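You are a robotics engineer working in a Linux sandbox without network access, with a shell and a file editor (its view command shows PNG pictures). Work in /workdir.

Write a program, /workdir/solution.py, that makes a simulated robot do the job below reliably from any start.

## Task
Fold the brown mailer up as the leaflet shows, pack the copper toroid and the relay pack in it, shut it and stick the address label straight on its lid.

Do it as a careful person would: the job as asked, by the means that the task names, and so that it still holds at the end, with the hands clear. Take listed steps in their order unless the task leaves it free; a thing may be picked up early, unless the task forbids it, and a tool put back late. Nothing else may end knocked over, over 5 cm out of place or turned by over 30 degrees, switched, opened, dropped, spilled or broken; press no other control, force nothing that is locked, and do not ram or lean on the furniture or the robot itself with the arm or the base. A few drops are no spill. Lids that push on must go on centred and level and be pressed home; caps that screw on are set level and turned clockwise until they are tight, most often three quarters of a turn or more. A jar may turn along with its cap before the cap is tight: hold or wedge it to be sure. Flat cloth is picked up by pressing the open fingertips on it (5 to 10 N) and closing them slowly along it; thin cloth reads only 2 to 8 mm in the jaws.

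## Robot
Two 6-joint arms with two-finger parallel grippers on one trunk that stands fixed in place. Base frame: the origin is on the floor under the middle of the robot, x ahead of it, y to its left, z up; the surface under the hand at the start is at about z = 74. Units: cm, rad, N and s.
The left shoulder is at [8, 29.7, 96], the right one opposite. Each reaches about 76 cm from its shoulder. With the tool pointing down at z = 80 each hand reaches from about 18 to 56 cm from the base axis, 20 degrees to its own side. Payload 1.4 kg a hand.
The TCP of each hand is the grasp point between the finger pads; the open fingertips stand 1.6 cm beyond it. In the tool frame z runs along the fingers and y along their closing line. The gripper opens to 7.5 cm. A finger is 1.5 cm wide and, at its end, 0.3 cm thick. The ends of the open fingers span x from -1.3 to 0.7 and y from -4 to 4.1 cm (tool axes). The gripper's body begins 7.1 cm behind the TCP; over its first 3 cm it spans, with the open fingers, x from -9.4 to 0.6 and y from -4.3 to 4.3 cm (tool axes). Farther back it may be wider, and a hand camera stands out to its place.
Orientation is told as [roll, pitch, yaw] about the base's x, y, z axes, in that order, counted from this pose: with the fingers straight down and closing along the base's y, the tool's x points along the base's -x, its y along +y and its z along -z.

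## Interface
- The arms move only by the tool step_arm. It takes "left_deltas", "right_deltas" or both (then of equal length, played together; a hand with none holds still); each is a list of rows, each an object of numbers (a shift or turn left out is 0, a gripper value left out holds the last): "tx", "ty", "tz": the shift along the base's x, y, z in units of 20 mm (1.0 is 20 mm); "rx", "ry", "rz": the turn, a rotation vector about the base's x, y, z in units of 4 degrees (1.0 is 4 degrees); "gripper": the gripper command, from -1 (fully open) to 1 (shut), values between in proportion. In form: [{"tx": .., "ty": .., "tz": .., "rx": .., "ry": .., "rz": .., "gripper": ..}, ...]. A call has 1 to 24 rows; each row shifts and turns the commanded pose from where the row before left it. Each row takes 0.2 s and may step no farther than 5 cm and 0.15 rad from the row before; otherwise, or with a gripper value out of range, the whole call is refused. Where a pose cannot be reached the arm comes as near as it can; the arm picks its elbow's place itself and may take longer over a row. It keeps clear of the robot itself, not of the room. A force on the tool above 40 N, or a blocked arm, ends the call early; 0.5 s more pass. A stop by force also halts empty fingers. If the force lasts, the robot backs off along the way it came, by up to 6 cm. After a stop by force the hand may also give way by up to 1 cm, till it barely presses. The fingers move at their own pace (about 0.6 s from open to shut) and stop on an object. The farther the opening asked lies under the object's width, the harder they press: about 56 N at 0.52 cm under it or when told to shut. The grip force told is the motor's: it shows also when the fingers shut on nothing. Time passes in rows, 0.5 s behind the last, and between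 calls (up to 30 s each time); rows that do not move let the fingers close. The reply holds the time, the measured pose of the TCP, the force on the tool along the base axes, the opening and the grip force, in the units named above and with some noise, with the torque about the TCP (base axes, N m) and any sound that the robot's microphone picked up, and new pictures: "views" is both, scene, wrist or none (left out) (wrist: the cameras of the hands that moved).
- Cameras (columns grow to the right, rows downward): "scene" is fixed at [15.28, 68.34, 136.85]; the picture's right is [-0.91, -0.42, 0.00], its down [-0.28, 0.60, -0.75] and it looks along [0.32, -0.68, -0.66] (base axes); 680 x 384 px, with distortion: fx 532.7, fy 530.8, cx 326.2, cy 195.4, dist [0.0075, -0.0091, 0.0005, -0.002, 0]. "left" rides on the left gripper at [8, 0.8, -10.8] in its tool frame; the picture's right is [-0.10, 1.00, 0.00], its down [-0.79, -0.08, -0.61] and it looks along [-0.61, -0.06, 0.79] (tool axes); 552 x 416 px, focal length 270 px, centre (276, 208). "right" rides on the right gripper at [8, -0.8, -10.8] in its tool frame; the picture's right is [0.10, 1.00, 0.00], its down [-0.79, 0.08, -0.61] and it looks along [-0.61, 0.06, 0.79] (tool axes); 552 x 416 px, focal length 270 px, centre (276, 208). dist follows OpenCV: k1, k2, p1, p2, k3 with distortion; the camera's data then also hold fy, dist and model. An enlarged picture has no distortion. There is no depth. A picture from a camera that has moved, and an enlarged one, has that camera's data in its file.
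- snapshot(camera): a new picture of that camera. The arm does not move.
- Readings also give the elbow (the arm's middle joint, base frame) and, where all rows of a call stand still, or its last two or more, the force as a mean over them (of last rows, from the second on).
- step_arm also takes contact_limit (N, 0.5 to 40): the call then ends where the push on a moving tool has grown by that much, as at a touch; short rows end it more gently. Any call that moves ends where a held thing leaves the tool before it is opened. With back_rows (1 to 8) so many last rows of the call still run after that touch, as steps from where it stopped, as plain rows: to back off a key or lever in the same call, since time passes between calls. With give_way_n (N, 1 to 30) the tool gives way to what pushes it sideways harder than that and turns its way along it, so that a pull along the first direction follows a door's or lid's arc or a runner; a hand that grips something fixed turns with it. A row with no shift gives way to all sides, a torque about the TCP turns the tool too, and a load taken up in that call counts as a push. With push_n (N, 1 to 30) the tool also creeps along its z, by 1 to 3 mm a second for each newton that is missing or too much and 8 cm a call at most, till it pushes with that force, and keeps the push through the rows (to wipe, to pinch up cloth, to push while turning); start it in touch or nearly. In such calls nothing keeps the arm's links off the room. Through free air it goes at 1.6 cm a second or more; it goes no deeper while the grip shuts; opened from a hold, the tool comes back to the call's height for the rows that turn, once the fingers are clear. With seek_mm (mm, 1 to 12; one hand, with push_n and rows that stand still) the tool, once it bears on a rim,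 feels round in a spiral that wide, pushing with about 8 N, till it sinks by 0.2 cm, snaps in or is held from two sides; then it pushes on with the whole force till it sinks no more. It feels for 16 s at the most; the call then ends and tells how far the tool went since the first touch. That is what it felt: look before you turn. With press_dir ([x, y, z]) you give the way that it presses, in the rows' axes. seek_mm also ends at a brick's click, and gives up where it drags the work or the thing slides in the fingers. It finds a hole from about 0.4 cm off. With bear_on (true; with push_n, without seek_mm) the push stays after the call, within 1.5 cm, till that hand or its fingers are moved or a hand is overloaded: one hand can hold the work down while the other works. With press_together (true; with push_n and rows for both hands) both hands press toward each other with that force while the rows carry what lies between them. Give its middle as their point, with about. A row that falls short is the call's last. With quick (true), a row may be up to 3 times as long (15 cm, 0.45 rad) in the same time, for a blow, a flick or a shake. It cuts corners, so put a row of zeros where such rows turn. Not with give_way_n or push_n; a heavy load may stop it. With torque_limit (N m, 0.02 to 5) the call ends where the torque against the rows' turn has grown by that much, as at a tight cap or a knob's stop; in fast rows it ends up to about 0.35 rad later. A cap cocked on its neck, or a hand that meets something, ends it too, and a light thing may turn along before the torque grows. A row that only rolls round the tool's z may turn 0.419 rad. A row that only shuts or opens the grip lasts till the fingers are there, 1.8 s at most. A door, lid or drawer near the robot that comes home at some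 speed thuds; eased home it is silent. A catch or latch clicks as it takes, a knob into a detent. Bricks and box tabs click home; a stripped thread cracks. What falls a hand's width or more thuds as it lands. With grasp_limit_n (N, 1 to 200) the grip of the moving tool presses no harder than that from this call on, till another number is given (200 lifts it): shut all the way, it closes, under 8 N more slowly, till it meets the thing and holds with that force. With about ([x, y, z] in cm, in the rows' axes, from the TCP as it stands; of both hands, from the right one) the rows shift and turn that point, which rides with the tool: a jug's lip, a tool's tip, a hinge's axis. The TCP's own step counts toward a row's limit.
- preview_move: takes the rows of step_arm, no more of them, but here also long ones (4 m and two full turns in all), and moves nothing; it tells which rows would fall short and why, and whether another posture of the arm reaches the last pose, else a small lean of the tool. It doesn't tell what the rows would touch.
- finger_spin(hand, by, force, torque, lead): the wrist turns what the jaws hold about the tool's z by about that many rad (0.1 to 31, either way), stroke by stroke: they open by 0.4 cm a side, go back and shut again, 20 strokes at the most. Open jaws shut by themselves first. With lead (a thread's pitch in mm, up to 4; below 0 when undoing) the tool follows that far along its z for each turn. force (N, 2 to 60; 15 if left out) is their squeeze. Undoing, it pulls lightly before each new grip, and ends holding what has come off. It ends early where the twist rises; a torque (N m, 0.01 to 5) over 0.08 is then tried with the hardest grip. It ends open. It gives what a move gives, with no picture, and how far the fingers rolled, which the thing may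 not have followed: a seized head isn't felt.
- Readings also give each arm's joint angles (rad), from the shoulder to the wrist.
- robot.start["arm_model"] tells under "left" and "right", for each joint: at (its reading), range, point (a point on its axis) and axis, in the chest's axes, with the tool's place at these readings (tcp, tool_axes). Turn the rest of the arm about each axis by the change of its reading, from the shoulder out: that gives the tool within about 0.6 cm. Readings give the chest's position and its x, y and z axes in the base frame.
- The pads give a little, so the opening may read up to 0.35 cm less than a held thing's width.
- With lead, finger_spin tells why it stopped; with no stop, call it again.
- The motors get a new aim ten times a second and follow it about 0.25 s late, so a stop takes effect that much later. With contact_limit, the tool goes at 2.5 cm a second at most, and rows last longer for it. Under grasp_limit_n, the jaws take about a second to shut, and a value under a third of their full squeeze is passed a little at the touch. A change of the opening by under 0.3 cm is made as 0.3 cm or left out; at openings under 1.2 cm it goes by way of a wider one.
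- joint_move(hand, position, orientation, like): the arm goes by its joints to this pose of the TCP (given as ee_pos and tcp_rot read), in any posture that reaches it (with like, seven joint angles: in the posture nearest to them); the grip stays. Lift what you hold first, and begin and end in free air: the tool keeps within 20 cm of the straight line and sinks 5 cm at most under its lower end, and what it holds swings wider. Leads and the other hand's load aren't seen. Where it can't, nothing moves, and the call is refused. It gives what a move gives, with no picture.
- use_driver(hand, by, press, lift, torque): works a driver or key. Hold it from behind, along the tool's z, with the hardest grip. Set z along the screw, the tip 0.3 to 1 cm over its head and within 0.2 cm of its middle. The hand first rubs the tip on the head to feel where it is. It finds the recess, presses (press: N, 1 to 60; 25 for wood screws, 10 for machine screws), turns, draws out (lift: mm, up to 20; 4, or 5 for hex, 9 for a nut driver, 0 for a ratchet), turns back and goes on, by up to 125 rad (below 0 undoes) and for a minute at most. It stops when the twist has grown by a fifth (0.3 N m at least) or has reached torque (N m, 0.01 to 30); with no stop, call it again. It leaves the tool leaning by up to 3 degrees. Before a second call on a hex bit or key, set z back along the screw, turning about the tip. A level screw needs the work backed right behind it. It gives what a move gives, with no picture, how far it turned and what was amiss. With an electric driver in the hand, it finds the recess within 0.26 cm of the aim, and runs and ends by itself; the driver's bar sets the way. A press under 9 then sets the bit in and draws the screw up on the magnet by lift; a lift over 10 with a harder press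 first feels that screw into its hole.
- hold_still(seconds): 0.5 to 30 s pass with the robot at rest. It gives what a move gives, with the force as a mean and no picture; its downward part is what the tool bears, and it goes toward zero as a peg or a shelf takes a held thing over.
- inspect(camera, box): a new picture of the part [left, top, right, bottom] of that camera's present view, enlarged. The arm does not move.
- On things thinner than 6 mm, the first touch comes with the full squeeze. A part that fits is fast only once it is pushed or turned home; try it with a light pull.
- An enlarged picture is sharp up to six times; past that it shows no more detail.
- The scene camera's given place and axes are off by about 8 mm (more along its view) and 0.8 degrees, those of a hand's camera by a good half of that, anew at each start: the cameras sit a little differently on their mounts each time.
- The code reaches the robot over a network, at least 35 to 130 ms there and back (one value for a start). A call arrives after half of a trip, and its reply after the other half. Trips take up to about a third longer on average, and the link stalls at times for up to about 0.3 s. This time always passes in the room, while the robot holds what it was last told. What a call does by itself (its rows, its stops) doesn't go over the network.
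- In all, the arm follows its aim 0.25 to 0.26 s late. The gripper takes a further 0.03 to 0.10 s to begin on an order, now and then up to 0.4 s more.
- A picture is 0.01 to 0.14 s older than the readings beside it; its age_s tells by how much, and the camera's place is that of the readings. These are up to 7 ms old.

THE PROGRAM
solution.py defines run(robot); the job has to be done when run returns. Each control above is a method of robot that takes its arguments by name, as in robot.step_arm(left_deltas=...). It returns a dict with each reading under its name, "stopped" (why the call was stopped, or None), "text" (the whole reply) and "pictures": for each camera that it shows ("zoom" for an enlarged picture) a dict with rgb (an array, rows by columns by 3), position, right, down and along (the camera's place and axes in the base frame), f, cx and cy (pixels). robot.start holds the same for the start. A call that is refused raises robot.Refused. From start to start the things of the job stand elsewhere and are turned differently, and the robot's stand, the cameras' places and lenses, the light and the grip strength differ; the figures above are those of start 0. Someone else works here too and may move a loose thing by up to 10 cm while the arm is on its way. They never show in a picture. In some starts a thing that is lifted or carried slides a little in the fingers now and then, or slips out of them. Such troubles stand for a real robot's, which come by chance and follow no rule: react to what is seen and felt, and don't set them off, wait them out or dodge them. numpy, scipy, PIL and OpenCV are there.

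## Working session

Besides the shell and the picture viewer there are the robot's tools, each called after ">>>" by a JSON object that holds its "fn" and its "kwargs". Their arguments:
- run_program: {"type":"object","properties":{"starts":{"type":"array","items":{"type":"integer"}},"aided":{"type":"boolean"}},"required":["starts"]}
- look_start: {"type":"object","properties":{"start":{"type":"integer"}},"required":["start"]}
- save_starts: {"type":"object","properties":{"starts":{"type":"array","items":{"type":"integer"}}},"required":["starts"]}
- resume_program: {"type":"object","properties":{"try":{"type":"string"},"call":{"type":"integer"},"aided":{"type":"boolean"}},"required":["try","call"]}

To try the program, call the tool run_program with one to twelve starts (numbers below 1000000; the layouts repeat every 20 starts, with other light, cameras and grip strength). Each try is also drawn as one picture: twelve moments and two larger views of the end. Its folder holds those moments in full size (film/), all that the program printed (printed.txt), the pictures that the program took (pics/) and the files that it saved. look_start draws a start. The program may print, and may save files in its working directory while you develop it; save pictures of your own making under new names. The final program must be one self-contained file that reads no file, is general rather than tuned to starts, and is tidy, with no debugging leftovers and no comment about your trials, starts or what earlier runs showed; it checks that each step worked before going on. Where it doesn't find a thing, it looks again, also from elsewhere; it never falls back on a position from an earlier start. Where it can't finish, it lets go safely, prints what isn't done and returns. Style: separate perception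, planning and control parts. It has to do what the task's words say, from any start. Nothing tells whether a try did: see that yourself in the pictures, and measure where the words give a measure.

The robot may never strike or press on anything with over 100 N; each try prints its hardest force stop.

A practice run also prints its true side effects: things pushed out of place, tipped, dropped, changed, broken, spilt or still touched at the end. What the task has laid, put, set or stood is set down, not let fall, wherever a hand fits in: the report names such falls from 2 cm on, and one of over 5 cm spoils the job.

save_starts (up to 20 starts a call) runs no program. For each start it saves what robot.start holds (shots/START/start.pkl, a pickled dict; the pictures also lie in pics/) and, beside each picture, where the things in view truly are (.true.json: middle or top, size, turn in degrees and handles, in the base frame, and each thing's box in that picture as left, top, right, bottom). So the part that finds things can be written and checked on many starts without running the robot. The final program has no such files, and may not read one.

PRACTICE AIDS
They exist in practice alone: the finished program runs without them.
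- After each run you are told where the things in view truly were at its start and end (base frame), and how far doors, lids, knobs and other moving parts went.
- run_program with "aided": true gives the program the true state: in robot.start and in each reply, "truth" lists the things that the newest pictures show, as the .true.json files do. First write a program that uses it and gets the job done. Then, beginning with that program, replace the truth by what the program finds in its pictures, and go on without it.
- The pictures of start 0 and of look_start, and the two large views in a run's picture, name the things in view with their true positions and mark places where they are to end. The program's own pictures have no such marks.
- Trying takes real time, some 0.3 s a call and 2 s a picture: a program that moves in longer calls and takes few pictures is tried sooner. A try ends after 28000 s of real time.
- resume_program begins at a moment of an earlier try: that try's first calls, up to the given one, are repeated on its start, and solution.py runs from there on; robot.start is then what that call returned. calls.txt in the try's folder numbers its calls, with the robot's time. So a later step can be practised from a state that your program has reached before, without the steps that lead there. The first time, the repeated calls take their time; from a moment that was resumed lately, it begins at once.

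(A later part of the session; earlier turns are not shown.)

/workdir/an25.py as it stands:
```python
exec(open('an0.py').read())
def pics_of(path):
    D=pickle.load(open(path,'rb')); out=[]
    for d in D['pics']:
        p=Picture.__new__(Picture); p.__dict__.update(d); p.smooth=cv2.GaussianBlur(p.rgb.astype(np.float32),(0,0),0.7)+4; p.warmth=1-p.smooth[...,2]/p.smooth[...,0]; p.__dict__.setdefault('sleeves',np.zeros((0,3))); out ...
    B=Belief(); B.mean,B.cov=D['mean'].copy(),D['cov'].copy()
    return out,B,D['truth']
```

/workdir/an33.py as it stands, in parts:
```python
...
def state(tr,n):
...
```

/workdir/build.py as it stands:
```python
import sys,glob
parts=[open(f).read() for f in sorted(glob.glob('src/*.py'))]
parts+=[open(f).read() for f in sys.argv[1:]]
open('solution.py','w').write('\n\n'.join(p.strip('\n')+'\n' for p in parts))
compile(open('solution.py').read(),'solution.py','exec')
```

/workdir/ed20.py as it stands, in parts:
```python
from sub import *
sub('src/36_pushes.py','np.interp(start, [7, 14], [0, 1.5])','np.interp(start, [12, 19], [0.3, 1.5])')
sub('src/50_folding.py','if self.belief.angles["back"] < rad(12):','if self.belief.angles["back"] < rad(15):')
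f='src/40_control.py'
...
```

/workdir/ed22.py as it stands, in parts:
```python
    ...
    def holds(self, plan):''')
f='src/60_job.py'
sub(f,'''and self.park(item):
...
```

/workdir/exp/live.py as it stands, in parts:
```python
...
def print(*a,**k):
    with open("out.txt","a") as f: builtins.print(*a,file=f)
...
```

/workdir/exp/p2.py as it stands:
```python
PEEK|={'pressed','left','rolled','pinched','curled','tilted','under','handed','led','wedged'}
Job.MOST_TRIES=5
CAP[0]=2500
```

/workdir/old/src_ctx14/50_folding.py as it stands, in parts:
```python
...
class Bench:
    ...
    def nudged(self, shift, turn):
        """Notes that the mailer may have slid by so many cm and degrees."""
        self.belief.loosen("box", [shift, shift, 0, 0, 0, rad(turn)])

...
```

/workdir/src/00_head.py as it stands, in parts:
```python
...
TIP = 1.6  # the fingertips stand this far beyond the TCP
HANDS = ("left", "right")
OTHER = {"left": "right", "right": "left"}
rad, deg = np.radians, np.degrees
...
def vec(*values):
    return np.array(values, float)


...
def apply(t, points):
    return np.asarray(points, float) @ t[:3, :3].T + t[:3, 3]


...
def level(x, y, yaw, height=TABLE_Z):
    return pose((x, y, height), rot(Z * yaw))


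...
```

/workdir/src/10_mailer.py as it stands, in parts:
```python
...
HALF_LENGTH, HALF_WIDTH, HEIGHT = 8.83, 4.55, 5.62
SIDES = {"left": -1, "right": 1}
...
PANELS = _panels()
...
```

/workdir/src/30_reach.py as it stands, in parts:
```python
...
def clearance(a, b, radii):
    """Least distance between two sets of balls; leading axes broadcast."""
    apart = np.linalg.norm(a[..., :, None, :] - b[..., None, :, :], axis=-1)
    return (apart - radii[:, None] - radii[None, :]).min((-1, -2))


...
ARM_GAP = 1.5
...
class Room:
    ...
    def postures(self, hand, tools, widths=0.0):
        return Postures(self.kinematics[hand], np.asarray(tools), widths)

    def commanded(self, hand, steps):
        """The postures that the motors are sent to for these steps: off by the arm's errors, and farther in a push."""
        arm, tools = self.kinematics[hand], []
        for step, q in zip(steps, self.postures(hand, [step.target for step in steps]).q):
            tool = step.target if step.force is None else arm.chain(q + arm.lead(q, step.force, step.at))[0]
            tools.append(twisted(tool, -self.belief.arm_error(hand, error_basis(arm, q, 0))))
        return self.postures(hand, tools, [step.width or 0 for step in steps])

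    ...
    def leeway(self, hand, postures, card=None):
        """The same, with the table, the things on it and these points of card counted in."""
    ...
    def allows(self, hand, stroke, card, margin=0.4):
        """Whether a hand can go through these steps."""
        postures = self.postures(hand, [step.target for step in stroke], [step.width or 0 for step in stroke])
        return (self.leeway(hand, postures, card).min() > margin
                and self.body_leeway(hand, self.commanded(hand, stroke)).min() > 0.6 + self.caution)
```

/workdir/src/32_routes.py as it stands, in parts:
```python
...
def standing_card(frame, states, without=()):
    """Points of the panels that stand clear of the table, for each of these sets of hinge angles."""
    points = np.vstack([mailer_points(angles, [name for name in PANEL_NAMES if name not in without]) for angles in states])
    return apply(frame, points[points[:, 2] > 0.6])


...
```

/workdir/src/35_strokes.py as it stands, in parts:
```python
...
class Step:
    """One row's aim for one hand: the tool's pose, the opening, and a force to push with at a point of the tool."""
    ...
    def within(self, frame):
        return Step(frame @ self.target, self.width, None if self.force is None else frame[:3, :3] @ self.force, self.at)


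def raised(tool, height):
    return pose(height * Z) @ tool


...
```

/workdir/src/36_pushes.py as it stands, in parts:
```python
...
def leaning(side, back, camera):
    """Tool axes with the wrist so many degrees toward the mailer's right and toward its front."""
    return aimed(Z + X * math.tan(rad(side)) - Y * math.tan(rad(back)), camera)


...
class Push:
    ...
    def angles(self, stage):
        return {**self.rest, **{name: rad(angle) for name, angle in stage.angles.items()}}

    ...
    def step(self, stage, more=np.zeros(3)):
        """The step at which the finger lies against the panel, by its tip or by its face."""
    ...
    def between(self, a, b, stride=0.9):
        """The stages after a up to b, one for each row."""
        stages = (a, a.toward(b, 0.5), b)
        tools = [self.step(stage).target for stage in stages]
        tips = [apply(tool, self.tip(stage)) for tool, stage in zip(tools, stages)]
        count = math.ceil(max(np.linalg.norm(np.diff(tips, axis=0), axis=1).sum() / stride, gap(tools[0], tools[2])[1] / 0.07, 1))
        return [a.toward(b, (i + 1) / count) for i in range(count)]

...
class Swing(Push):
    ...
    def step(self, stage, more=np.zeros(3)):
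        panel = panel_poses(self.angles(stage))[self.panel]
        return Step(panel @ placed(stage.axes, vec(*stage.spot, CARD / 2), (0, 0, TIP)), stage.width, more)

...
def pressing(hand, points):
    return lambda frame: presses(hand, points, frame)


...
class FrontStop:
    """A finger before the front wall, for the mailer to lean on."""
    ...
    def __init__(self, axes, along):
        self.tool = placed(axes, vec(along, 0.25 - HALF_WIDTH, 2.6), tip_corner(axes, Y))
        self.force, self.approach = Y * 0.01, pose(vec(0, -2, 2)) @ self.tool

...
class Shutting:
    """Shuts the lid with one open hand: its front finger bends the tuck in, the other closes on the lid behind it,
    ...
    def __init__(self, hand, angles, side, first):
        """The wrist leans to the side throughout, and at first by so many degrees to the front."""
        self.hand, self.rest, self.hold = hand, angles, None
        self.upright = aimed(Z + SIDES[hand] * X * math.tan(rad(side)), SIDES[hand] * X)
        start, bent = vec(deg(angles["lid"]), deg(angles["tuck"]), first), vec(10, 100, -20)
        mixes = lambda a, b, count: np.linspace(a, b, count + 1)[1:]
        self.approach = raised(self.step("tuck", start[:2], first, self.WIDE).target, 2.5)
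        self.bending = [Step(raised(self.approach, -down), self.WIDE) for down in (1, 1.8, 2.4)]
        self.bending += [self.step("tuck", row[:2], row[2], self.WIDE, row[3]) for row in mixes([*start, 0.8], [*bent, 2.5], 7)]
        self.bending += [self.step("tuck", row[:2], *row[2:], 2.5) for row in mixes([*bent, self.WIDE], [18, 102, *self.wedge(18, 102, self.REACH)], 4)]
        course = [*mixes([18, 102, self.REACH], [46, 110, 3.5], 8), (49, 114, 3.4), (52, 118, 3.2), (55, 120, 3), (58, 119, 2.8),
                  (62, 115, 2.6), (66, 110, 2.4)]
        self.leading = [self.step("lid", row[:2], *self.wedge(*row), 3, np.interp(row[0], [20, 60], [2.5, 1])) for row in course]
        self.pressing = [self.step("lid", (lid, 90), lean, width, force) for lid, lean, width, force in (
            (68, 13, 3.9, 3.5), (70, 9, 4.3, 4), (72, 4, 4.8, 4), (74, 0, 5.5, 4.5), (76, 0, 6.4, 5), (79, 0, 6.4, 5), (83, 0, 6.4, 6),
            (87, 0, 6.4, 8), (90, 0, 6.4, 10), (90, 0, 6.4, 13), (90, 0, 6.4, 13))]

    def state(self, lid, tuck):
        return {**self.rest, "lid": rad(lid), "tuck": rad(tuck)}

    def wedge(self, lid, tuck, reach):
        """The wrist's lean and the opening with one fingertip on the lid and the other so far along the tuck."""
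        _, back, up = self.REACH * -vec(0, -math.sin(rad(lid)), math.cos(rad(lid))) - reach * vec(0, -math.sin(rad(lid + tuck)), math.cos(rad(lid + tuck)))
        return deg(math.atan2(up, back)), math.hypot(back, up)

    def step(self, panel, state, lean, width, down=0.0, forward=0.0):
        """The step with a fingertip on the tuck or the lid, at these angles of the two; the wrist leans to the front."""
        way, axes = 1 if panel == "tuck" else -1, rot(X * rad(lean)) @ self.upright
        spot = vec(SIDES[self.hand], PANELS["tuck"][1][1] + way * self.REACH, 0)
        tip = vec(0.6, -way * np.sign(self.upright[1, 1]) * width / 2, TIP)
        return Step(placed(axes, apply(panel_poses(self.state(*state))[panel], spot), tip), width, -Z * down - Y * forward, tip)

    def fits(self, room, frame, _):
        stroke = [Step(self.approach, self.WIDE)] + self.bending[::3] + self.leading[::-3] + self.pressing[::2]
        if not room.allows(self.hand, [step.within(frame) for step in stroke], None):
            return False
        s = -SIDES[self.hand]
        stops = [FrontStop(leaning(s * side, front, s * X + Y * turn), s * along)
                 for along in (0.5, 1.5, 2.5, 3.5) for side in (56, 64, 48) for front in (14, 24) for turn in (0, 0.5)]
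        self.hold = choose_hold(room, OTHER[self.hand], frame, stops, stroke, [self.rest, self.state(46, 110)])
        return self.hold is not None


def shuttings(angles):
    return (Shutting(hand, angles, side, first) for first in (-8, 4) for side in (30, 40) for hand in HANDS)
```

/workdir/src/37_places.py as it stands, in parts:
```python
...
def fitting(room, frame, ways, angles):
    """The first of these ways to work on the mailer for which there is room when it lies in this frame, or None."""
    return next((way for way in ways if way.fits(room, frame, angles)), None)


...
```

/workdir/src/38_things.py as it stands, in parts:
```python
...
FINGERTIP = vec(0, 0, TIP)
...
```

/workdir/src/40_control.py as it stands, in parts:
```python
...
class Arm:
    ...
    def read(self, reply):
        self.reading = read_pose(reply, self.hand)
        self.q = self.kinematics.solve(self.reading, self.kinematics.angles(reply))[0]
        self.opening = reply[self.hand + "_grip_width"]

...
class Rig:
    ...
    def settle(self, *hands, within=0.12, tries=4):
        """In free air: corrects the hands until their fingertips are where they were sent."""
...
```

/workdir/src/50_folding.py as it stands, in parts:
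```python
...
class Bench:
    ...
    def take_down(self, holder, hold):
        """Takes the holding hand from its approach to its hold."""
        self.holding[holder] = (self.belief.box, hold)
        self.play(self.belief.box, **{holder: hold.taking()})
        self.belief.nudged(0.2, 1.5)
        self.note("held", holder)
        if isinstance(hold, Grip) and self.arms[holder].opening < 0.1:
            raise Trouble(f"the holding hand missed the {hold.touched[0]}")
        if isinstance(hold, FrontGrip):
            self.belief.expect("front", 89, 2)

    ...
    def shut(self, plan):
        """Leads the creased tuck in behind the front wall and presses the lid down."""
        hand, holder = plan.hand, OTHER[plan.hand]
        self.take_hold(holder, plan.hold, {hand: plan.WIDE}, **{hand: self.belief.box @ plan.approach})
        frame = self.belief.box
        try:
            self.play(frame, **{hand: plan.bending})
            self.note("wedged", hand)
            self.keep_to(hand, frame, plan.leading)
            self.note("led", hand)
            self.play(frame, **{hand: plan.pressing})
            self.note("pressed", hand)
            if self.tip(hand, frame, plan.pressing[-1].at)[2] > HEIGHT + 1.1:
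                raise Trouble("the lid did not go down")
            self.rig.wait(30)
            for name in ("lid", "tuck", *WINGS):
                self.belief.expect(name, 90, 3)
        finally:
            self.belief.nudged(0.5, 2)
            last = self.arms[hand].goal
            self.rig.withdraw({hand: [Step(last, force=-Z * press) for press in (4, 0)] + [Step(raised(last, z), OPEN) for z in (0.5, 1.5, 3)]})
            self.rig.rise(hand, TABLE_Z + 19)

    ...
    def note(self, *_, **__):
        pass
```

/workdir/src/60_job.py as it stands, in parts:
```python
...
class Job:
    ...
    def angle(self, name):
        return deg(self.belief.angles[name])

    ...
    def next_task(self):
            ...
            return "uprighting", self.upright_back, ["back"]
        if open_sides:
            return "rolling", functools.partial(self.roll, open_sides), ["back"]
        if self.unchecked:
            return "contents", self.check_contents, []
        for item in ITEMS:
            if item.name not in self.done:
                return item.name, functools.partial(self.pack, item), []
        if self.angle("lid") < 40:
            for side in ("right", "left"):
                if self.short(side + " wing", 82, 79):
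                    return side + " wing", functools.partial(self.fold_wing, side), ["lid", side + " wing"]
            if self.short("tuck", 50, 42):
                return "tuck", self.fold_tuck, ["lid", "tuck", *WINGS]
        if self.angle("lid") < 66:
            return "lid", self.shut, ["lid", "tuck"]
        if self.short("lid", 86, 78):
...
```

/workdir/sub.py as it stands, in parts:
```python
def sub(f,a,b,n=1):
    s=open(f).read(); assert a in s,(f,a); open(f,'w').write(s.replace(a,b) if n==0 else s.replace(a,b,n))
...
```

```bash
cd /workdir && grep -n "def choose_hold" -A28 src/*.py | cut -d- -f3- | cut -c1-170; sed -n 1,85p src/40_control.py; sed -n 142,240p src/40_control.py
```

```text
src/32_routes.py:103:def choose_hold(room, hand, frame, holds, stroke, states):
    """The first of these holds that leaves room for the other hand's stroke and for the panels it moves, or None."""
    tools, touched = np.array([hold.tool for hold in holds]), holds[0].touched
    tilt = max(state.get("tilt", 0) for state in states) * isinstance(holds[0], FrontGrip)
    states = [{**state, "tilt": 0.0} for state in states] if tilt else states
    postures = room.postures(hand, frame @ np.stack([tools, [hold.approach for hold in holds]], 1), holds[0].width)
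    fit = room.leeway(hand, postures, standing_card(frame, [states[0], states[-1]], touched)).min(1) > 0.6
    fit &= room.leeway(hand, room.postures(hand, frame @ tools), standing_card(frame, states, touched)) > 0.6
    fit &= room.leeway(hand, room.postures(hand, frame @ tilted(tilt) @ tools)) > 0.6
    worker = room.commanded(OTHER[hand], [step.within(frame) for step in stroke])
    for index in np.flatnonzero(fit):
        if clearance(postures.centres[index, :, None], worker.centres, worker.radii).min() > ARM_GAP:
            pushing = room.commanded(hand, [Step(holds[index].tool, force=holds[index].force).within(frame)])
            if min(room.body_leeway(hand, pushing).min() - 0.4, clearance(pushing.centres, worker.centres, worker.radii).min() - ARM_GAP) > room.caution:
                return holds[index]
    return None
# ---------------------------------------------------------------- control

JOINT_FRICTION = rad([0.42, 0.45, 0.5, 0.88, 1.0, 0.9])  # how far each joint trails its command without a load
LOAD_FRICTION = vec(0.15, 0.16, 0.165, 0.06, 0.1, 0.1)  # the share of its load that adds to that
SAG = 0.04  # the share of the arm's weight that the motors leave uncarried
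JOINT_DELAY = vec(0, 0, 0, 0.9, 0.9, 0.8)  # rows by which the wrist follows later than the arm
WRIST_LEVERS = vec(0, 0, 0, 24, 17, 2)  # cm from the wrist's joints to the fingertips


class Arm:
    """One arm: turns true tool poses into commands, with its errors and friction allowed for."""

    def __init__(self, start, hand, belief):
        self.hand, self.belief = hand, belief
        self.kinematics = Kinematics(start, hand)
        self.drive, self.trim, self.lead = np.zeros((3, 6))
        self.width, self.lost = OPEN, False
        self.read(start)
        self.command = self.reading
        self.aim = self.q
        self.mount = inv(self.reading) @ Picture(start["pictures"][hand], hand).read

    def read(self, reply):
        self.reading = read_pose(reply, self.hand)
        self.q = self.kinematics.solve(self.reading, self.kinematics.angles(reply))[0]
        self.opening = reply[self.hand + "_grip_width"]

    def forget_command(self):
        self.command, self.aim = self.reading, self.q

    def basis(self, q):
        return error_basis(self.kinematics, q, self.drive)

    def true_pose(self, q):
        return twisted(self.kinematics.chain(q)[0], self.belief.arm_error(self.hand, self.basis(q)))

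    @property
    def tool(self):
        return self.true_pose(self.q)

    @property
    def goal(self):
        return self.true_pose(self.aim)

    def shortfalls(self):
        """By how much each joint's error keeps the two fingertips from their aims."""
        tool, points, axes = self.kinematics.chain(self.q)
        tips = apply(tool, [[0, s * self.width / 2, TIP] for s in (-1, 1)])
        return np.hstack([np.cross(axes, tip - points) for tip in tips]) * (self.aim - self.q)[:, None] / math.sqrt(2)

    @property
    def miss(self):
        return np.linalg.norm(self.shortfalls().sum(0))

    def weight(self, q):
        """By how much the arm's own weight would bend its joints."""
        return -100 * gravity_torques(*self.kinematics.chain(q)) / self.kinematics.STIFFNESS

    def joints_for(self, target, seed):
        """Joint readings at which the tool is truly at the target, and the miss in cm."""
        q = seed
        for _ in range(2):
            error = self.belief.arm_error(self.hand, self.basis(q))
            q, miss = self.kinematics.solve(twisted(target, -error), q)
        return q, miss

    def correct(self):
        """Sets the leads so that the joints that are most to blame take out part of the last move's error."""
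        error, shares = self.aim - self.q, self.shortfalls()
        off = shares @ unit(shares.sum(0)) > max(0.04, self.miss / 4)
        onward = np.clip(self.trim + 0.6 * error, -rad(1), rad(1))
        backward = -0.3 * np.sign(error) * (JOINT_FRICTION + LOAD_FRICTION * np.abs(self.weight(self.aim)))
        self.trim = np.where(off, np.where(error * self.drive > 0, onward, backward), self.trim)
        self.drive = np.where(off, np.sign(error), self.drive)

    def course(self, path):
        """The joint angles from the present aim through a list of steps."""
        angles = [self.aim]
        for step in path:
            q, miss = self.joints_for(step.target, angles[-1])
            if miss > 0.3:
                raise Trouble(f"out of the {self.hand} arm's reach")
            angles.append(q)
        return angles

    def send(self, rows, **options):
        """One call; returns the row in which it ended because a held thing had left the fingers, or None.
        Any stop drops the commands of both hands; a hand that was only holding is then given its command again."""
        self.reply = self.call("step_arm", **{hand + "_deltas": r for hand, r in rows.items()}, **options)
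        self.clicks += "click" in str(self.reply.get("heard"))
        stop, short = self.reply["stopped"], "out of reach" in self.reply["text"]
        failed = short or (stop and "left the tool" not in stop)
        for hand, arm in self.arms.items():
            arm.read(self.reply)
            arm.lost |= short and hand in rows
            if stop and (failed or hand in rows):
                arm.forget_command()
        if failed:
            self.room.caution = min(self.room.caution + 0.4 * short, 1.6)
            raise Trouble("a move fell short" if short else "a hand was stopped")
        if not stop:
            return None
        for hand in set(HANDS) - set(rows):
            self.send({hand: self.arms[hand].renewal()})
        row = re.search(r"row (\d+)", stop)
        return int(row[1]) if row else 1

    def play(self, paths, **options):
        """Plays lists of steps, one for each hand, together, and the slower the farther a wrist has to turn."""
        count = max(map(len, paths.values()))
        paths = {hand: [Step(self.arms[hand].goal)] + path + path[-1:] * (count - len(path)) for hand, path in paths.items()}
        turns = [np.diff(self.room.postures(hand, [step.target for step in path]).q, axis=0) for hand, path in paths.items()]
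        parts = np.clip(np.ceil((np.abs(turns) @ WRIST_LEVERS).max(0)), 1, 5).astype(int)
        self.play_rows({hand: [Step(blend(a.target, b.target, (k + 1) / n), b.width, b.force, b.at)
                               for a, b, n in zip(path, path[1:], parts) for k in range(n)] for hand, path in paths.items()}, **options)

    def play_rows(self, paths, **options):
        """Plays lists of steps, a row for each step."""
        first, count = 0, max(map(len, paths.values()))
        while first < count:
            part = range(first, min(first + 23, count))
            steps = {hand: [path[min(i, len(path) - 1)] for i in part] for hand, path in paths.items()}
            courses = {hand: self.arms[hand].course(path) for hand, path in steps.items()}
            stopped = self.send({hand: self.arms[hand].rows(steps[hand], courses[hand]) for hand in paths}, **options)
            first += len(part) if stopped is None else max(1, min(stopped, len(part)) - 1)

    def withdraw(self, paths, **options):
        """Plays steps that take hands away from finished work; a stop on the way is no failure."""
        try:
            self.play(paths, **options)
        except Trouble:
            for hand in paths:
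                self.reset_command(hand)

    def wait(self, seconds):
        self.call("hold_still", seconds=seconds)

    def grip(self, hand, width, limit=200):
        """Moves only the fingers, with a limit to their force, and waits for them."""
        self.arms[hand].width = width
        self.send({hand: [{"gripper": 1 - 2 * width / OPEN}] * 2}, grasp_limit_n=limit)

    def reset_command(self, hand):
        """In free air: has the robot take the hand's present pose for its command."""
        with contextlib.suppress(self.robot.Refused):
            self.reply = self.robot.joint_move(hand=hand, position=self.reply[hand + "_ee_pos"], orientation=self.reply[hand + "_tcp_rot"],
                                               like=self.reply[hand + "_joint angles"])
        self.arms[hand].forget_command()
        self.arms[hand].read(self.reply)
        self.arms[hand].lost = False

    def line(self, start, end, speed=2.5, **step):
        distance, angle = gap(start, end)
        count = max(1, math.ceil(max(distance / speed, angle / min(0.1, speed * 0.06))))
        return [Step(blend(start, end, (i + 1) / count), **step) for i in range(count)]

    def go(self, speed=2.5, width=None, force=None, rest=0, **targets):
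        """Straight moves of one or both hands."""
        self.play({hand: self.line(self.arms[hand].goal, target, speed, width=width, force=force)
                   + [Step(target, width, force)] * rest for hand, target in targets.items()})

    def rise(self, hand, height):
        now = {other: self.room.postures(other, arm.goal).q for other, arm in self.arms.items()}
        stages = sweep(self.room, [now, {**now, hand: lifted(self.room, hand, self.arms[hand].goal, height)}], 3.5, 0.11)
        self.play_rows({hand: [Step(stage[hand]) for stage in stages]})

    def travel(self, widths=None, **targets):
        """Takes one or both hands through free air to these poses; the fingers move on the way."""
        widths = widths or {}
        for hand in targets:
            if self.arms[hand].lost:
                self.reset_command(hand)
        card = apply(self.belief.box, mailer_points(self.belief.angles))
        jaws = {hand: (arm.width, widths.get(hand, arm.width)) for hand, arm in self.arms.items()}
        if any(self.room.postures(hand, tool).margin < 0 for hand, tool in targets.items()):
            raise Trouble("a place is out of reach")
        stages, clear = plan_route(self.room, {hand: arm.goal for hand, arm in self.arms.items()}, targets, jaws, card)
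        self.play_rows({hand: [Step(stage[hand], jaws[hand][int(row >= clear)]) for row, stage in enumerate(stages)]
                        for hand in HANDS if hand in targets or hand in widths})
        for hand, target in targets.items():
            if self.arms[hand].miss > 2:
                self.reset_command(hand)
                self.go(**{hand: target})
```

```bash
cd /workdir && cat > ed.py <<'EOF'
from sub import sub, between
f='src/36_pushes.py'
between(f,'''        start, bent = vec(deg(angles["lid"])''','''    def state(self, lid, tuck):''','''        mixes = lambda a, b, count: np.linspace(a, b, count + 1)[1:]
        lid = deg(angles["lid"])
        ahead = np.clip(lid - 20, 0, 24)
        start = vec(lid, min(deg(angles["tuck"]), 60), first + ahead)
        bent, wedged = vec(10, 100, -20) + ahead * vec(1, 0.3, 1.15), vec(18, 102, self.REACH) + ahead * vec(1, 0.3, 0)
        self.approach = raised(self.step("tuck", start[:2], start[2], self.WIDE).target, 2.5)
        self.bending = [Step(raised(self.approach, -down), self.WIDE) for down in (1, 1.8, 2.4)]
        self.bending += [self.step("tuck", row[:2], row[2], self.WIDE, row[3]) for row in mixes([*start, 0.8], [*bent, 2.5], 7)]
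        self.bending += [self.step("tuck", row[:2], *row[2:], 2.5) for row in mixes([*bent, self.WIDE], [*wedged[:2], *self.wedge(*wedged)], 4)]
        course = [*mixes(wedged, [46, 110, 3.5], 8 - int(ahead / 4)), (49, 114, 3.4), (52, 118, 3.2), (55, 120, 3), (58, 119, 2.8),
                  (62, 117, 2.7), (66, 115, 2.6), (70, 112, 2.4), (74, 110, 2.3)]
        self.leading = [self.step("lid", row[:2], *self.wedge(*row), 3, np.interp(row[0], [20, 60], [2.5, 1])) for row in course]
        self.pressing = [self.step("lid", (lid, 90), lean, width, force) for lid, lean, width, force in (
            (74.5, 15, 3.7, 3.5), (75, 8, 4, 4), (76, 3, 4.6, 4), (77, 0, 5.4, 4.5), (79, 0, 6.4, 5), (81, 0, 6.4, 5), (84, 0, 6.4, 6),
            (87, 0, 6.4, 8), (90, 0, 6.4, 10), (90, 0, 6.4, 13), (90, 0, 6.4, 13))]

''')
sub(f,'spot = vec(SIDES[self.hand], PANELS["tuck"][1][1] + way * self.REACH, 0)','spot = vec(0.5 * SIDES[self.hand], PANELS["tuck"][1][1] + way * self.REACH, 0)',1)
sub(f,'for along in (0.5, 1.5, 2.5, 3.5) for side in (56, 64, 48)','for along in (-0.5, 0.3, 1.2, 2.2, 3.5) for side in (56, 64, 48)',1)
sub(f,'vec(along, 0.25 - HALF_WIDTH, 2.6)','vec(along, 0.4 - HALF_WIDTH, 2.6)',1)
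f='src/50_folding.py'
sub(f,'''        self.belief.nudged(0.2, 1.5)
        self.note("held", holder)
''','''        self.belief.nudged(0.2, 1.5)
        if isinstance(hold, FrontStop):
            self.rig.settle(holder, within=0.15)
            self.belief.nudged(0.4, 1.5)
        self.note("held", holder)
''',1)
sub(f,'> HEIGHT + 1.1:','> HEIGHT + 0.45:',1)
f='src/60_job.py'
sub(f,'if self.angle("lid") < 40:','if self.angle("lid") < 22:',1)
EOF
cat sub.py; grep -n "^HEIGHT\|HEIGHT =\|HEIGHT," src/10_mailer.py | head -3; cp -r src old/src_0645; python3 ed.py && python3 build.py exp/live.py exp/p2.py; cat an33.py
cat > an101.py <<'EOF'
exec(open('an33.py').read())
st,R,B,places=state('140_start181',574)
A=B.angles
p=Shutting('left',A,30,-8)
for row in [(18,102,3.6),(46,110,3.5),(55,120,3),(66,115,2.6),(74,110,2.3)]: print(row,np.round(p.wedge(*row),1))
for s in p.leading[8:]+p.pressing[:6]: print(apply(s.target,[[0.6,k*s.width/2,TIP] for k in(-1,1)]).round(1).tolist(),round(s.width,1))
def show(A):
  for yaw in (-100,-92,-84):
    row=[]
    for x in (33,35,37,39,41):
        cell=''
        for y in (-12,-6,0,6,12):
            q=fitting(R,level(x,y,rad(yaw)),shuttings(A),A)
            cell+='    .' if q is None else ' %s%3.0f'%(q.hand[0],-10*SIDES[q.hand]*apply(q.hold.tool,FINGERTIP)[0])
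        row.append(cell)
    print(yaw,' |'.join(row))
t=time.time(); show(A); print(time.time()-t)
show({**A,'lid':rad(50),'tuck':rad(78)})
EOF
python3 an101.py
```

```text
def sub(f,a,b,n=1):
    s=open(f).read(); assert a in s,(f,a); open(f,'w').write(s.replace(a,b) if n==0 else s.replace(a,b,n))
def between(f,a,b,new):
    s=open(f).read(); i=s.index(a); j=s.index(b,i) if b else len(s); open(f,'w').write(s[:i]+new+s[j:])
5:HALF_LENGTH, HALF_WIDTH, HEIGHT = 8.83, 4.55, 5.62
exec(open('an25.py').read())
import os
np.set_printoptions(precision=2,suppress=True,linewidth=200)
F=lambda f:None if f is None else np.r_[f[:2,3],deg(yaw_of(f))].round(1)
def state(tr,n):
    st=pickle.load(open('runs/%s/cp%03d.pkl'%(tr,n),'rb')); B=Belief(); B.mean,B.cov=st['mean'],st['cov']
    R=Room({h:Kinematics(st['start'],h) for h in HANDS},B); tb=Table.__new__(Table); tb.__dict__.update(st['table']); tb.__dict__.setdefault('side',min(-58,st['label'][1,3]-24)); R.things['table']=tb; R.things['feeder']=feeder_block(st['label'])
    if 'leaflet' not in tb.__dict__:
        cache='runs/%s/leaf.npy'%tr
        if not os.path.exists(cache):
            P=pics_of(glob.glob('runs/%s/k*_survey.pkl'%tr)[0])[0]; np.save(cache,leaflet_cells([p for p in P if p.source!='scene'][-6:]))
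        tb.leaflet=np.load(cache); tb.clear(tb.bare)
    places={i:st['places'][i.name] for i in ITEMS if i.name in st['places']}
    for i,f in places.items(): R.things[i.name]=i.block(f)
    return st,R,B,places
if 0:
  for tr,n in (('119_start25',51),('119_start34',50),('119_start37',42)):
    st,R,B,places=state(tr,n)
    for h in HANDS:
        a=st['arms'][h]; print(tr,h,'mount',a['mount'][:3,3]-a['nominal_mount'][:3,3],B.mean[B.part[h]][:22])
(18, 102, 3.6) [-21.    4.5]
(46, 110, 3.5) [9.8 4.1]
(55, 120, 3) [16.1  3.3]
(66, 115, 2.6) [19.3  3.4]
(74, 110, 2.3) [21.5  3.5]
[[-0.5, -2.9, 8.3], [-0.5, 0.8, 9.1]] 3.8
[[-0.5, -2.7, 8.0], [-0.5, 0.7, 8.9]] 3.5
[[-0.5, -2.7, 7.8], [-0.5, 0.5, 8.7]] 3.3
[[-0.5, -2.9, 7.6], [-0.5, 0.3, 8.5]] 3.3
[[-0.5, -3.1, 7.2], [-0.5, 0.2, 8.2]] 3.4
[[-0.5, -3.3, 6.8], [-0.5, -0.0, 7.9]] 3.4
[[-0.5, -3.5, 6.4], [-0.5, -0.2, 7.6]] 3.5
[[-0.5, -3.6, 5.9], [-0.5, -0.3, 7.2]] 3.5
[[-0.5, -3.9, 6.2], [-0.5, -0.3, 7.2]] 3.7
[[-0.5, -4.3, 6.6], [-0.5, -0.3, 7.1]] 4
[[-0.5, -4.9, 6.8], [-0.5, -0.3, 7.1]] 4.6
[[-0.5, -5.7, 7.0], [-0.5, -0.3, 7.0]] 5.4
[[-0.5, -6.8, 6.8], [-0.5, -0.4, 6.8]] 6.4
[[-0.5, -6.8, 6.6], [-0.5, -0.4, 6.6]] 6.4
-100     .    .    .    .    . | r 20 r 20 r 20 r 20    . | r 20 r 20 r 20 l 33 l 33 | r 20 r 20 r 20 l 33 l 33 | r 20 r 20 r 20    .    .
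-92     .    .    .    .    . |    .    .    .    .    . | r 20 l 20 r 20 l 33 l 33 | r 20 r 20 r 20 l 20 l 20 | r 20 r 20 l 20 l 20 l 20
-84     .    .    .    .    . |    . l 20 l 20 l 20 l 20 | r 33 l 11 l 20 l 20 l 20 | r 20 l 11 l 20 l 20 l 20 | r 20 l 20 l 20 l 20 l 20
54.50944685935974
-100     .    .    .    .    . | r 20 r 20 r 20 r 20    . | r 20 r 20 r 20 r 33    . | r 20 r 20 r 20 l 33 l 33 | l 20 r 20 r 20 l 20 l 33
-92     .    .    .    .    . |    .    .    .    .    . | l 20 l 20 r 20 r 20 l 33 | l 33 l 20 r 20 r 20 l 20 | l 33 l 20 r 20 r 20 l 20
-84     .    .    .    .    . |    . l 20 l 20 l 20 l 20 |    . l 20 l 20 l 20 l 20 | r 20 l 20 l 20 r 20 r 20 | r 20 l 20 l 20 l 20 r 20
```

```bash
cd /workdir && cat > an102.py <<'EOF'
exec(open('an33.py').read())
st,R,B,places=state('140_start181',574)
A=B.angles
print(ARM_GAP)
for x in (33,35,38):
  frame=level(x,0,rad(-92))
  for hand in HANDS:
    p=Shutting(hand,A,30,-8)
    stroke=[Step(p.approach,p.WIDE)]+p.bending[::3]+p.leading[::-3][::-1]+p.pressing[::2]
    print(x,hand,'allows',''.join(str(int(R.allows(hand,[s.within(frame)],None))) for s in stroke))
    worker=R.commanded(hand,[s.within(frame) for s in stroke])
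    s=-SIDES[hand]
    if x==38:
     for along in (-0.5,0.3,1.2):
      for side,front,turn in ((56,14,0),(64,14,0),(64,24,0),(64,24,.5),(72,20,0)):
        h=FrontStop(leaning(s*side,front,s*X+Y*turn),s*along)
        P=R.postures(OTHER[hand],frame@h.tool)
        d=np.linalg.norm(P.centres[None,:,None]-worker.centres[:,None],axis=-1)-P.radii[None,:,None]-worker.radii[None,None,:]
        k=np.unravel_index(d.argmin(),d.shape)
        print('   ',along,side,front,turn,'leeway %.1f'%R.leeway(OTHER[hand],P),d.min((1,2)).round(1),k[1:],len(P.radii))
EOF
python3 an102.py | cut -c1-200; sed -n 1,60p src/30_reach.py | grep -n -i "ball\|ARM_GAP" 
```

```text
1.5
33 left allows 111111111111111111
33 right allows 111111111111111111
35 left allows 111111111111111111
35 right allows 111111111111111111
38 left allows 111111111111111111
    -0.5 56 14 0 leeway 1.7 [ 5.1  4.6  3.5  2.8  2.9  2.4  0.5 -0.2 -1.5 -1.  -1.4 -1.3 -1.4 -0.9 -1.5 -1.1 -1.2 -1.3] (np.int64(47), np.int64(14)) 83
    -0.5 64 14 0 leeway -0.4 [ 6.1  5.6  4.5  3.8  3.8  3.3  2.2  0.9 -0.1 -0.1 -0.4 -0.8 -0.6 -0.2 -0.3 -0.2 -0.7 -0.1] (np.int64(48), np.int64(47)) 83
    -0.5 64 24 0 leeway -0.0 [ 7.6  7.1  6.2  5.4  5.5  5.   2.9  1.8  0.7 -0.4 -0.7 -0.7 -0.9 -0.4 -0.5 -0.4 -0.9 -1.6] (np.int64(47), np.int64(23)) 83
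    -0.5 64 24 0.5 leeway 0.8 [11.8 11.7 10.   8.6  7.6  7.   5.5  4.3  2.9  2.   1.5 -0.6  0.8  1.   1.2  1.  -0.1  0.4] (np.int64(70), np.int64(23)) 83
    -0.5 72 20 0 leeway -2.3 [8.  7.5 6.5 5.7 5.6 5.2 3.6 2.5 1.7 1.1 0.8 0.2 0.5 1.  1.3 0.9 0.1 0.4] (np.int64(47), np.int64(23)) 83
    0.3 56 14 0 leeway 1.7 [ 5.5  4.9  3.9  3.2  3.3  2.8  1.3  0.5 -0.9 -0.8 -1.1 -1.8 -1.5 -0.8 -1.1 -1.1 -1.2 -0.9] (np.int64(48), np.int64(47)) 83
    0.3 64 14 0 leeway -0.4 [ 6.5  6.   5.   4.4  4.3  3.9  2.7  1.5  0.7  0.6  0.4 -0.2 -0.1  0.5  0.5  0.2 -0.4  0.5] (np.int64(47), np.int64(23)) 83
    0.3 64 24 0 leeway -0.0 [ 7.9  7.5  6.6  5.9  5.9  5.4  3.5  2.4  1.2  0.3  0.1 -0.2 -0.2  0.   0.2  0.1 -0.7 -0.8] (np.int64(47), np.int64(23)) 83
    0.3 64 24 0.5 leeway 0.8 [12.3 12.1 10.5  9.1  8.2  7.6  6.2  4.8  3.3  2.5  1.6 -0.2  1.2  1.7  1.8  1.2  0.6  1.1] (np.int64(70), np.int64(23)) 83
    0.3 72 20 0 leeway -2.3 [8.5 8.  7.  6.4 6.3 5.9 4.2 3.2 2.4 1.8 1.4 0.6 0.9 1.6 1.7 1.3 0.7 1.2] (np.int64(47), np.int64(23)) 83
    1.2 56 14 0 leeway 1.7 [ 5.8  5.3  4.4  3.8  3.8  3.3  2.   1.  -0.1 -0.2 -0.3 -1.2 -0.9 -0.4 -0.3 -0.6 -0.9 -0.1] (np.int64(48), np.int64(47)) 83
    1.2 64 14 0 leeway -0.4 [7.1 6.6 5.7 5.1 5.  4.6 3.3 2.3 1.6 1.4 0.8 0.  0.1 0.8 1.  0.4 0.2 1.1] (np.int64(47), np.int64(23)) 83
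    1.2 64 24 0 leeway -0.0 [ 8.3  7.9  7.1  6.4  6.4  6.   4.1  3.1  2.   1.1  0.7 -0.1 -0.   0.7  0.9  0.3 -0.1  0. ] (np.int64(47), np.int64(23)) 83
    1.2 64 24 0.5 leeway 0.8 [12.9 12.6 11.1  9.8  8.9  8.4  6.9  5.2  3.8  2.9  2.   0.5  1.7  2.4  2.2  1.7  1.4  1.9] (np.int64(70), np.int64(23)) 83
    1.2 72 20 0 leeway -2.3 [9.1 8.6 7.7 7.1 7.  6.5 4.9 3.9 3.2 2.5 1.9 1.2 1.4 2.  2.1 1.8 1.5 2. ] (np.int64(47), np.int64(23)) 83
38 right allows 111111111111111111
    -0.5 56 14 0 leeway 1.7 [ 6.4  6.   5.1  4.3  4.3  3.7  1.4  0.2 -1.  -0.9 -1.2 -1.2 -2.  -0.9 -1.1 -1.4 -1.2 -1.2] (np.int64(23), np.int64(42)) 83
    -0.5 64 14 0 leeway -0.4 [ 7.2  6.7  5.8  5.1  5.   4.4  2.6  1.4  0.3  0.1 -0.2 -0.9 -0.6  0.   0.2 -0.2 -0.3  0. ] (np.int64(51), np.int64(23)) 83
    -0.5 64 24 0 leeway -0.0 [ 9.   8.6  7.7  6.8  6.4  5.9  3.5  2.3  1.1 -0.2 -0.5 -0.8 -0.8 -0.3 -0.  -0.3 -1.3 -1. ] (np.int64(23), np.int64(47)) 83
    -0.5 64 24 0.5 leeway 1.7 [11.7 11.   9.5  8.1  7.4  6.8  5.9  4.7  3.3  2.6  1.9  0.   1.2  1.4  1.4  1.5  0.6  0.8] (np.int64(51), np.int64(47)) 83
    -0.5 72 20 0 leeway -2.3 [ 9.1  8.7  7.8  6.9  6.8  6.   3.9  2.8  1.9  1.3  0.8 -0.   0.5  0.9  1.4  1.   0.4  1.1] (np.int64(23), np.int64(47)) 83
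    0.3 56 14 0 leeway 1.7 [ 6.6  6.2  5.4  4.6  4.6  4.   1.9  0.8 -0.5 -0.6 -1.  -1.5 -1.7 -0.7 -0.7 -1.1 -1.1 -0.7] (np.int64(49), np.int64(47)) 83
    0.3 64 14 0 leeway -0.4 [ 7.5  7.1  6.3  5.6  5.5  4.9  3.2  2.   1.   0.8  0.2 -0.3 -0.5  0.5  0.6 -0.   0.2  0.8] (np.int64(23), np.int64(47)) 83
    0.3 64 24 0 leeway -0.0 [ 9.2  8.9  8.1  7.3  7.   6.4  4.   2.8  1.6  0.5  0.2 -0.7 -0.5  0.2  0.5 -0.1 -0.7 -0.2] (np.int64(23), np.int64(47)) 83
    0.3 64 24 0.5 leeway 1.7 [12.1 11.4  9.9  8.7  8.   7.4  6.7  5.1  3.7  2.9  2.2  0.5  1.6  1.9  2.2  1.9  1.2  1.5] (np.int64(51), np.int64(47)) 83
    0.3 72 20 0 leeway -2.3 [9.5 9.1 8.3 7.5 7.2 6.4 4.5 3.4 2.5 1.9 1.4 0.5 0.9 1.4 1.7 1.4 1.1 1.8] (np.int64(23), np.int64(47)) 83
    1.2 56 14 0 leeway 1.7 [ 7.   6.6  5.8  5.1  5.1  4.4  2.6  1.4  0.1  0.1 -0.5 -1.3 -0.9 -0.3 -0.2 -0.4 -0.5  0.1] (np.int64(51), np.int64(23)) 83
    1.2 64 14 0 leeway -0.4 [ 8.   7.6  6.8  6.2  6.1  5.5  3.9  2.6  1.8  1.3  0.5  0.1 -0.1  0.7  0.9  0.4  0.8  1.7] (np.int64(23), np.int64(47)) 83
    1.2 64 24 0 leeway -0.0 [ 9.6  9.3  8.5  7.7  7.6  6.8  4.6  3.5  2.1  1.1  0.4 -0.4 -0.3  0.8  0.7  0.3  0.1  0.6] (np.int64(23), np.int64(47)) 83
    1.2 64 24 0.5 leeway 1.8 [12.6 12.  10.5  9.4  8.7  8.2  7.2  5.6  4.3  3.4  2.6  1.1  2.2  2.6  2.9  2.4  2.   2.2] (np.int64(51), np.int64(47)) 83
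    1.2 72 20 0 leeway -2.3 [10.1  9.7  8.9  8.2  7.7  7.   5.2  4.2  3.3  2.4  1.9  1.2  1.5  1.9  2.3  2.1  2.   2.7] (np.int64(23), np.int64(47)) 83
15:def _finger_balls():
16:    balls = []
20:        balls += [(x, thickness / 2, TIP - back, radius)
22:    balls.append((-8.6, 1.1, -6.3, 1.15))
23:    return np.vstack([np.array(balls) * [1, side, 1, 1] for side in (-1, 1)])
26:# Balls that cover a hand with shut fingers (x, y, z in the tool frame, and radius); the fingers' come first, their racks' last.
27:FINGER_BALLS = len(_finger_balls())
28:HAND_BALLS = np.vstack(
29:    [_finger_balls()] + [(x, y, -8.2, 1.0) for x in (-8.6, -5.9, -3.2, -0.4) for y in (-3.5, -1.2, 1.2, 3.5)]
32:JAW_SIDES = np.r_[np.sign(HAND_BALLS[:FINGER_BALLS, 1]), np.zeros(len(HAND_BALLS) - FINGER_BALLS - 2), 1, -1]
36:    """Closed-form joint angles of one arm for an array of tool poses, and balls that cover the arm."""
```

```bash
cd /workdir && cat > an102.py <<'EOF'
exec(open('an33.py').read())
st,R,B,places=state('140_start181',574)
A=B.angles
import itertools
opts=list(itertools.product((48,56,64),(5,14,24,34),(0.5,1,2,-0.5,-1,-2)))
tot=collections.defaultdict(list)
for x in (33,35,37,39,41):
 for y in (-8,0,8):
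  frame=level(x,y,rad(-92))
  for hand in HANDS:
    p=Shutting(hand,A,30,-8)
    stroke=[Step(p.approach,p.WIDE)]+p.bending[::3]+p.leading[::-3][::-1]+p.pressing[::2]
    if not R.allows(hand,[s.within(frame) for s in stroke],None): continue
    worker=R.commanded(hand,[s.within(frame) for s in stroke])
    s=-SIDES[hand]; card=standing_card(frame,[A,p.state(46,110)],('front',))
    for along in (-0.5,0.5,1.5):
      hs=[FrontStop(leaning(s*side,front,s*X+Y*turn),s*along) for side,front,turn in opts]
      P=R.postures(OTHER[hand],frame@np.array([[h.tool,h.approach] for h in hs]))
      lee=R.leeway(OTHER[hand],P,card).min(1)
      for i,o in enumerate(opts):
        if lee[i]>0.6 and clearance(P.centres[i,:,None],worker.centres,worker.radii).min()>ARM_GAP: tot[along,o].append((x,y,hand[0]))
for along in (-0.5,0.5,1.5):
  best=sorted(((len({v[:2] for v in vs}),k,vs) for k,vs in tot.items() if k[0]==along),reverse=True)[:7]
  for n,k,vs in best: print(k,n,collections.Counter(v[0] for v in vs))
  print('any',sorted({v[:2] for k,vs in tot.items() if k[0]==along for v in vs}))
EOF
python3 an102.py | cut -c1-250
```

```text
any []
any []
(1.5, (64, 14, 1)) 5 Counter({37: 2, 39: 2, 41: 1})
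(1.5, (56, 24, 2)) 5 Counter({37: 2, 39: 2, 41: 1})
(1.5, (56, 14, 2)) 5 Counter({37: 3, 39: 2, 41: 1})
(1.5, (64, 24, 2)) 3 Counter({39: 2, 41: 1})
(1.5, (64, 24, 1)) 3 Counter({39: 2, 41: 1})
(1.5, (64, 34, 2)) 1 Counter({41: 1})
(1.5, (64, 34, 1)) 1 Counter({41: 1})
any [(37, -8), (37, 0), (39, -8), (39, 0), (41, -8)]
```

```bash
cd /workdir && cat > ed.py <<'EOF'
from sub import sub, between
f='src/36_pushes.py'
sub(f,'(62, 117, 2.7), (66, 115, 2.6), (70, 112, 2.4), (74, 110, 2.3)]','(62, 115, 2.6), (66, 111, 2.35), (70, 108, 2.1), (74, 105, 1.9)]',1)
sub(f,'(74.5, 15, 3.7, 3.5), (75, 8, 4, 4), (76, 3, 4.6, 4),','(75, 11, 3.8, 3.5), (75.5, 6, 4.2, 4), (76, 2, 4.7, 4),',1)
sub(f,'spot = vec(0.5 * SIDES[self.hand], ','spot = vec(SIDES[self.hand], ',1)
sub(f,'for along in (-0.5, 0.3, 1.2, 2.2, 3.5) for side in (56, 64, 48) for front in (14, 24) for turn in (0, 0.5)]','for along in (0, 0.7, 1.5, 2.5, 3.5) for side in (56, 64, 48) for front in (14, 24) for turn in (0, 0.5, 1.2)]',1)
EOF
python3 ed.py && python3 build.py exp/live.py exp/p2.py; sed -i 's/(66,115,2.6),(74,110,2.3)/(66,111,2.35),(74,105,1.9)/' an101.py; python3 an101.py
```

```text
(18, 102, 3.6) [-21.    4.5]
(46, 110, 3.5) [9.8 4.1]
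(55, 120, 3) [16.1  3.3]
(66, 111, 2.35) [14.5  3.5]
(74, 105, 1.9) [14.6  3.6]
[[-1.0, -2.9, 8.3], [-1.0, 0.8, 9.1]] 3.8
[[-1.0, -2.7, 8.0], [-1.0, 0.7, 8.9]] 3.5
[[-1.0, -2.7, 7.8], [-1.0, 0.5, 8.7]] 3.3
[[-1.0, -2.9, 7.6], [-1.0, 0.3, 8.5]] 3.3
[[-1.0, -3.2, 7.3], [-1.0, 0.2, 8.2]] 3.4
[[-1.0, -3.4, 7.0], [-1.0, -0.0, 7.9]] 3.5
[[-1.0, -3.6, 6.7], [-1.0, -0.2, 7.6]] 3.6
[[-1.0, -3.8, 6.3], [-1.0, -0.3, 7.2]] 3.6
[[-1.0, -4.0, 6.4], [-1.0, -0.3, 7.1]] 3.8
[[-1.0, -4.5, 6.7], [-1.0, -0.3, 7.1]] 4.2
[[-1.0, -5.0, 6.9], [-1.0, -0.3, 7.1]] 4.7
[[-1.0, -5.7, 7.0], [-1.0, -0.3, 7.0]] 5.4
[[-1.0, -6.8, 6.8], [-1.0, -0.4, 6.8]] 6.4
[[-1.0, -6.8, 6.6], [-1.0, -0.4, 6.6]] 6.4
-100  r 31 r 31 r 31 r 31 r 31 | r  6 r  6 r  6 r  5 r 31 | r  7 r  6 r  6 l 24 l 24 | r  7 r  6 r  6 l 24 l 24 | r  7 r  6 r  6 r 13    .
-92  r 31 r 31 l 31 l 31 l 31 | r 14 r 14 r 14 r  7 r 31 | r  7 r  7 l 14 l 14 l 15 | r 14 r  7 r  6 l 14 l 15 | r 14 r  7 l 14 l 14 l 15
-84  l 31 l 31 l 31 l 31 l 31 | l 31 l 14 l  6 l  7 l 14 | r 14 l 14 l  7 l 14 l 14 | r 14 r 14 l  7 l 14 l 14 | r 15 l  6 l  6 l 14 l 14
26.015567302703857
-100     .    .    .    .    . | r 15 r 15 r 13 r 13    . | r 15 l 24 l 24 l 24 l 24 | l 13 l 24 l 24 l 24 l 24 | l 13 l 15 l 15 l 15 l 24
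-92     .    .    .    .    . |    .    .    .    .    . | l 13 l 15 l 24 l 24 l 15 | l 13 l 13 l 15 l 15 l 15 | l 13 l 13 l 15 l 15 l 15
-84     .    .    .    .    . |    . l 13 l 15 l 15 l 15 | r 24 l 13 l 15 l 15 l 15 | r 15 l 13 l 13 l 15 l 15 | r 15 l 13 l 13 l 15 l 15
```

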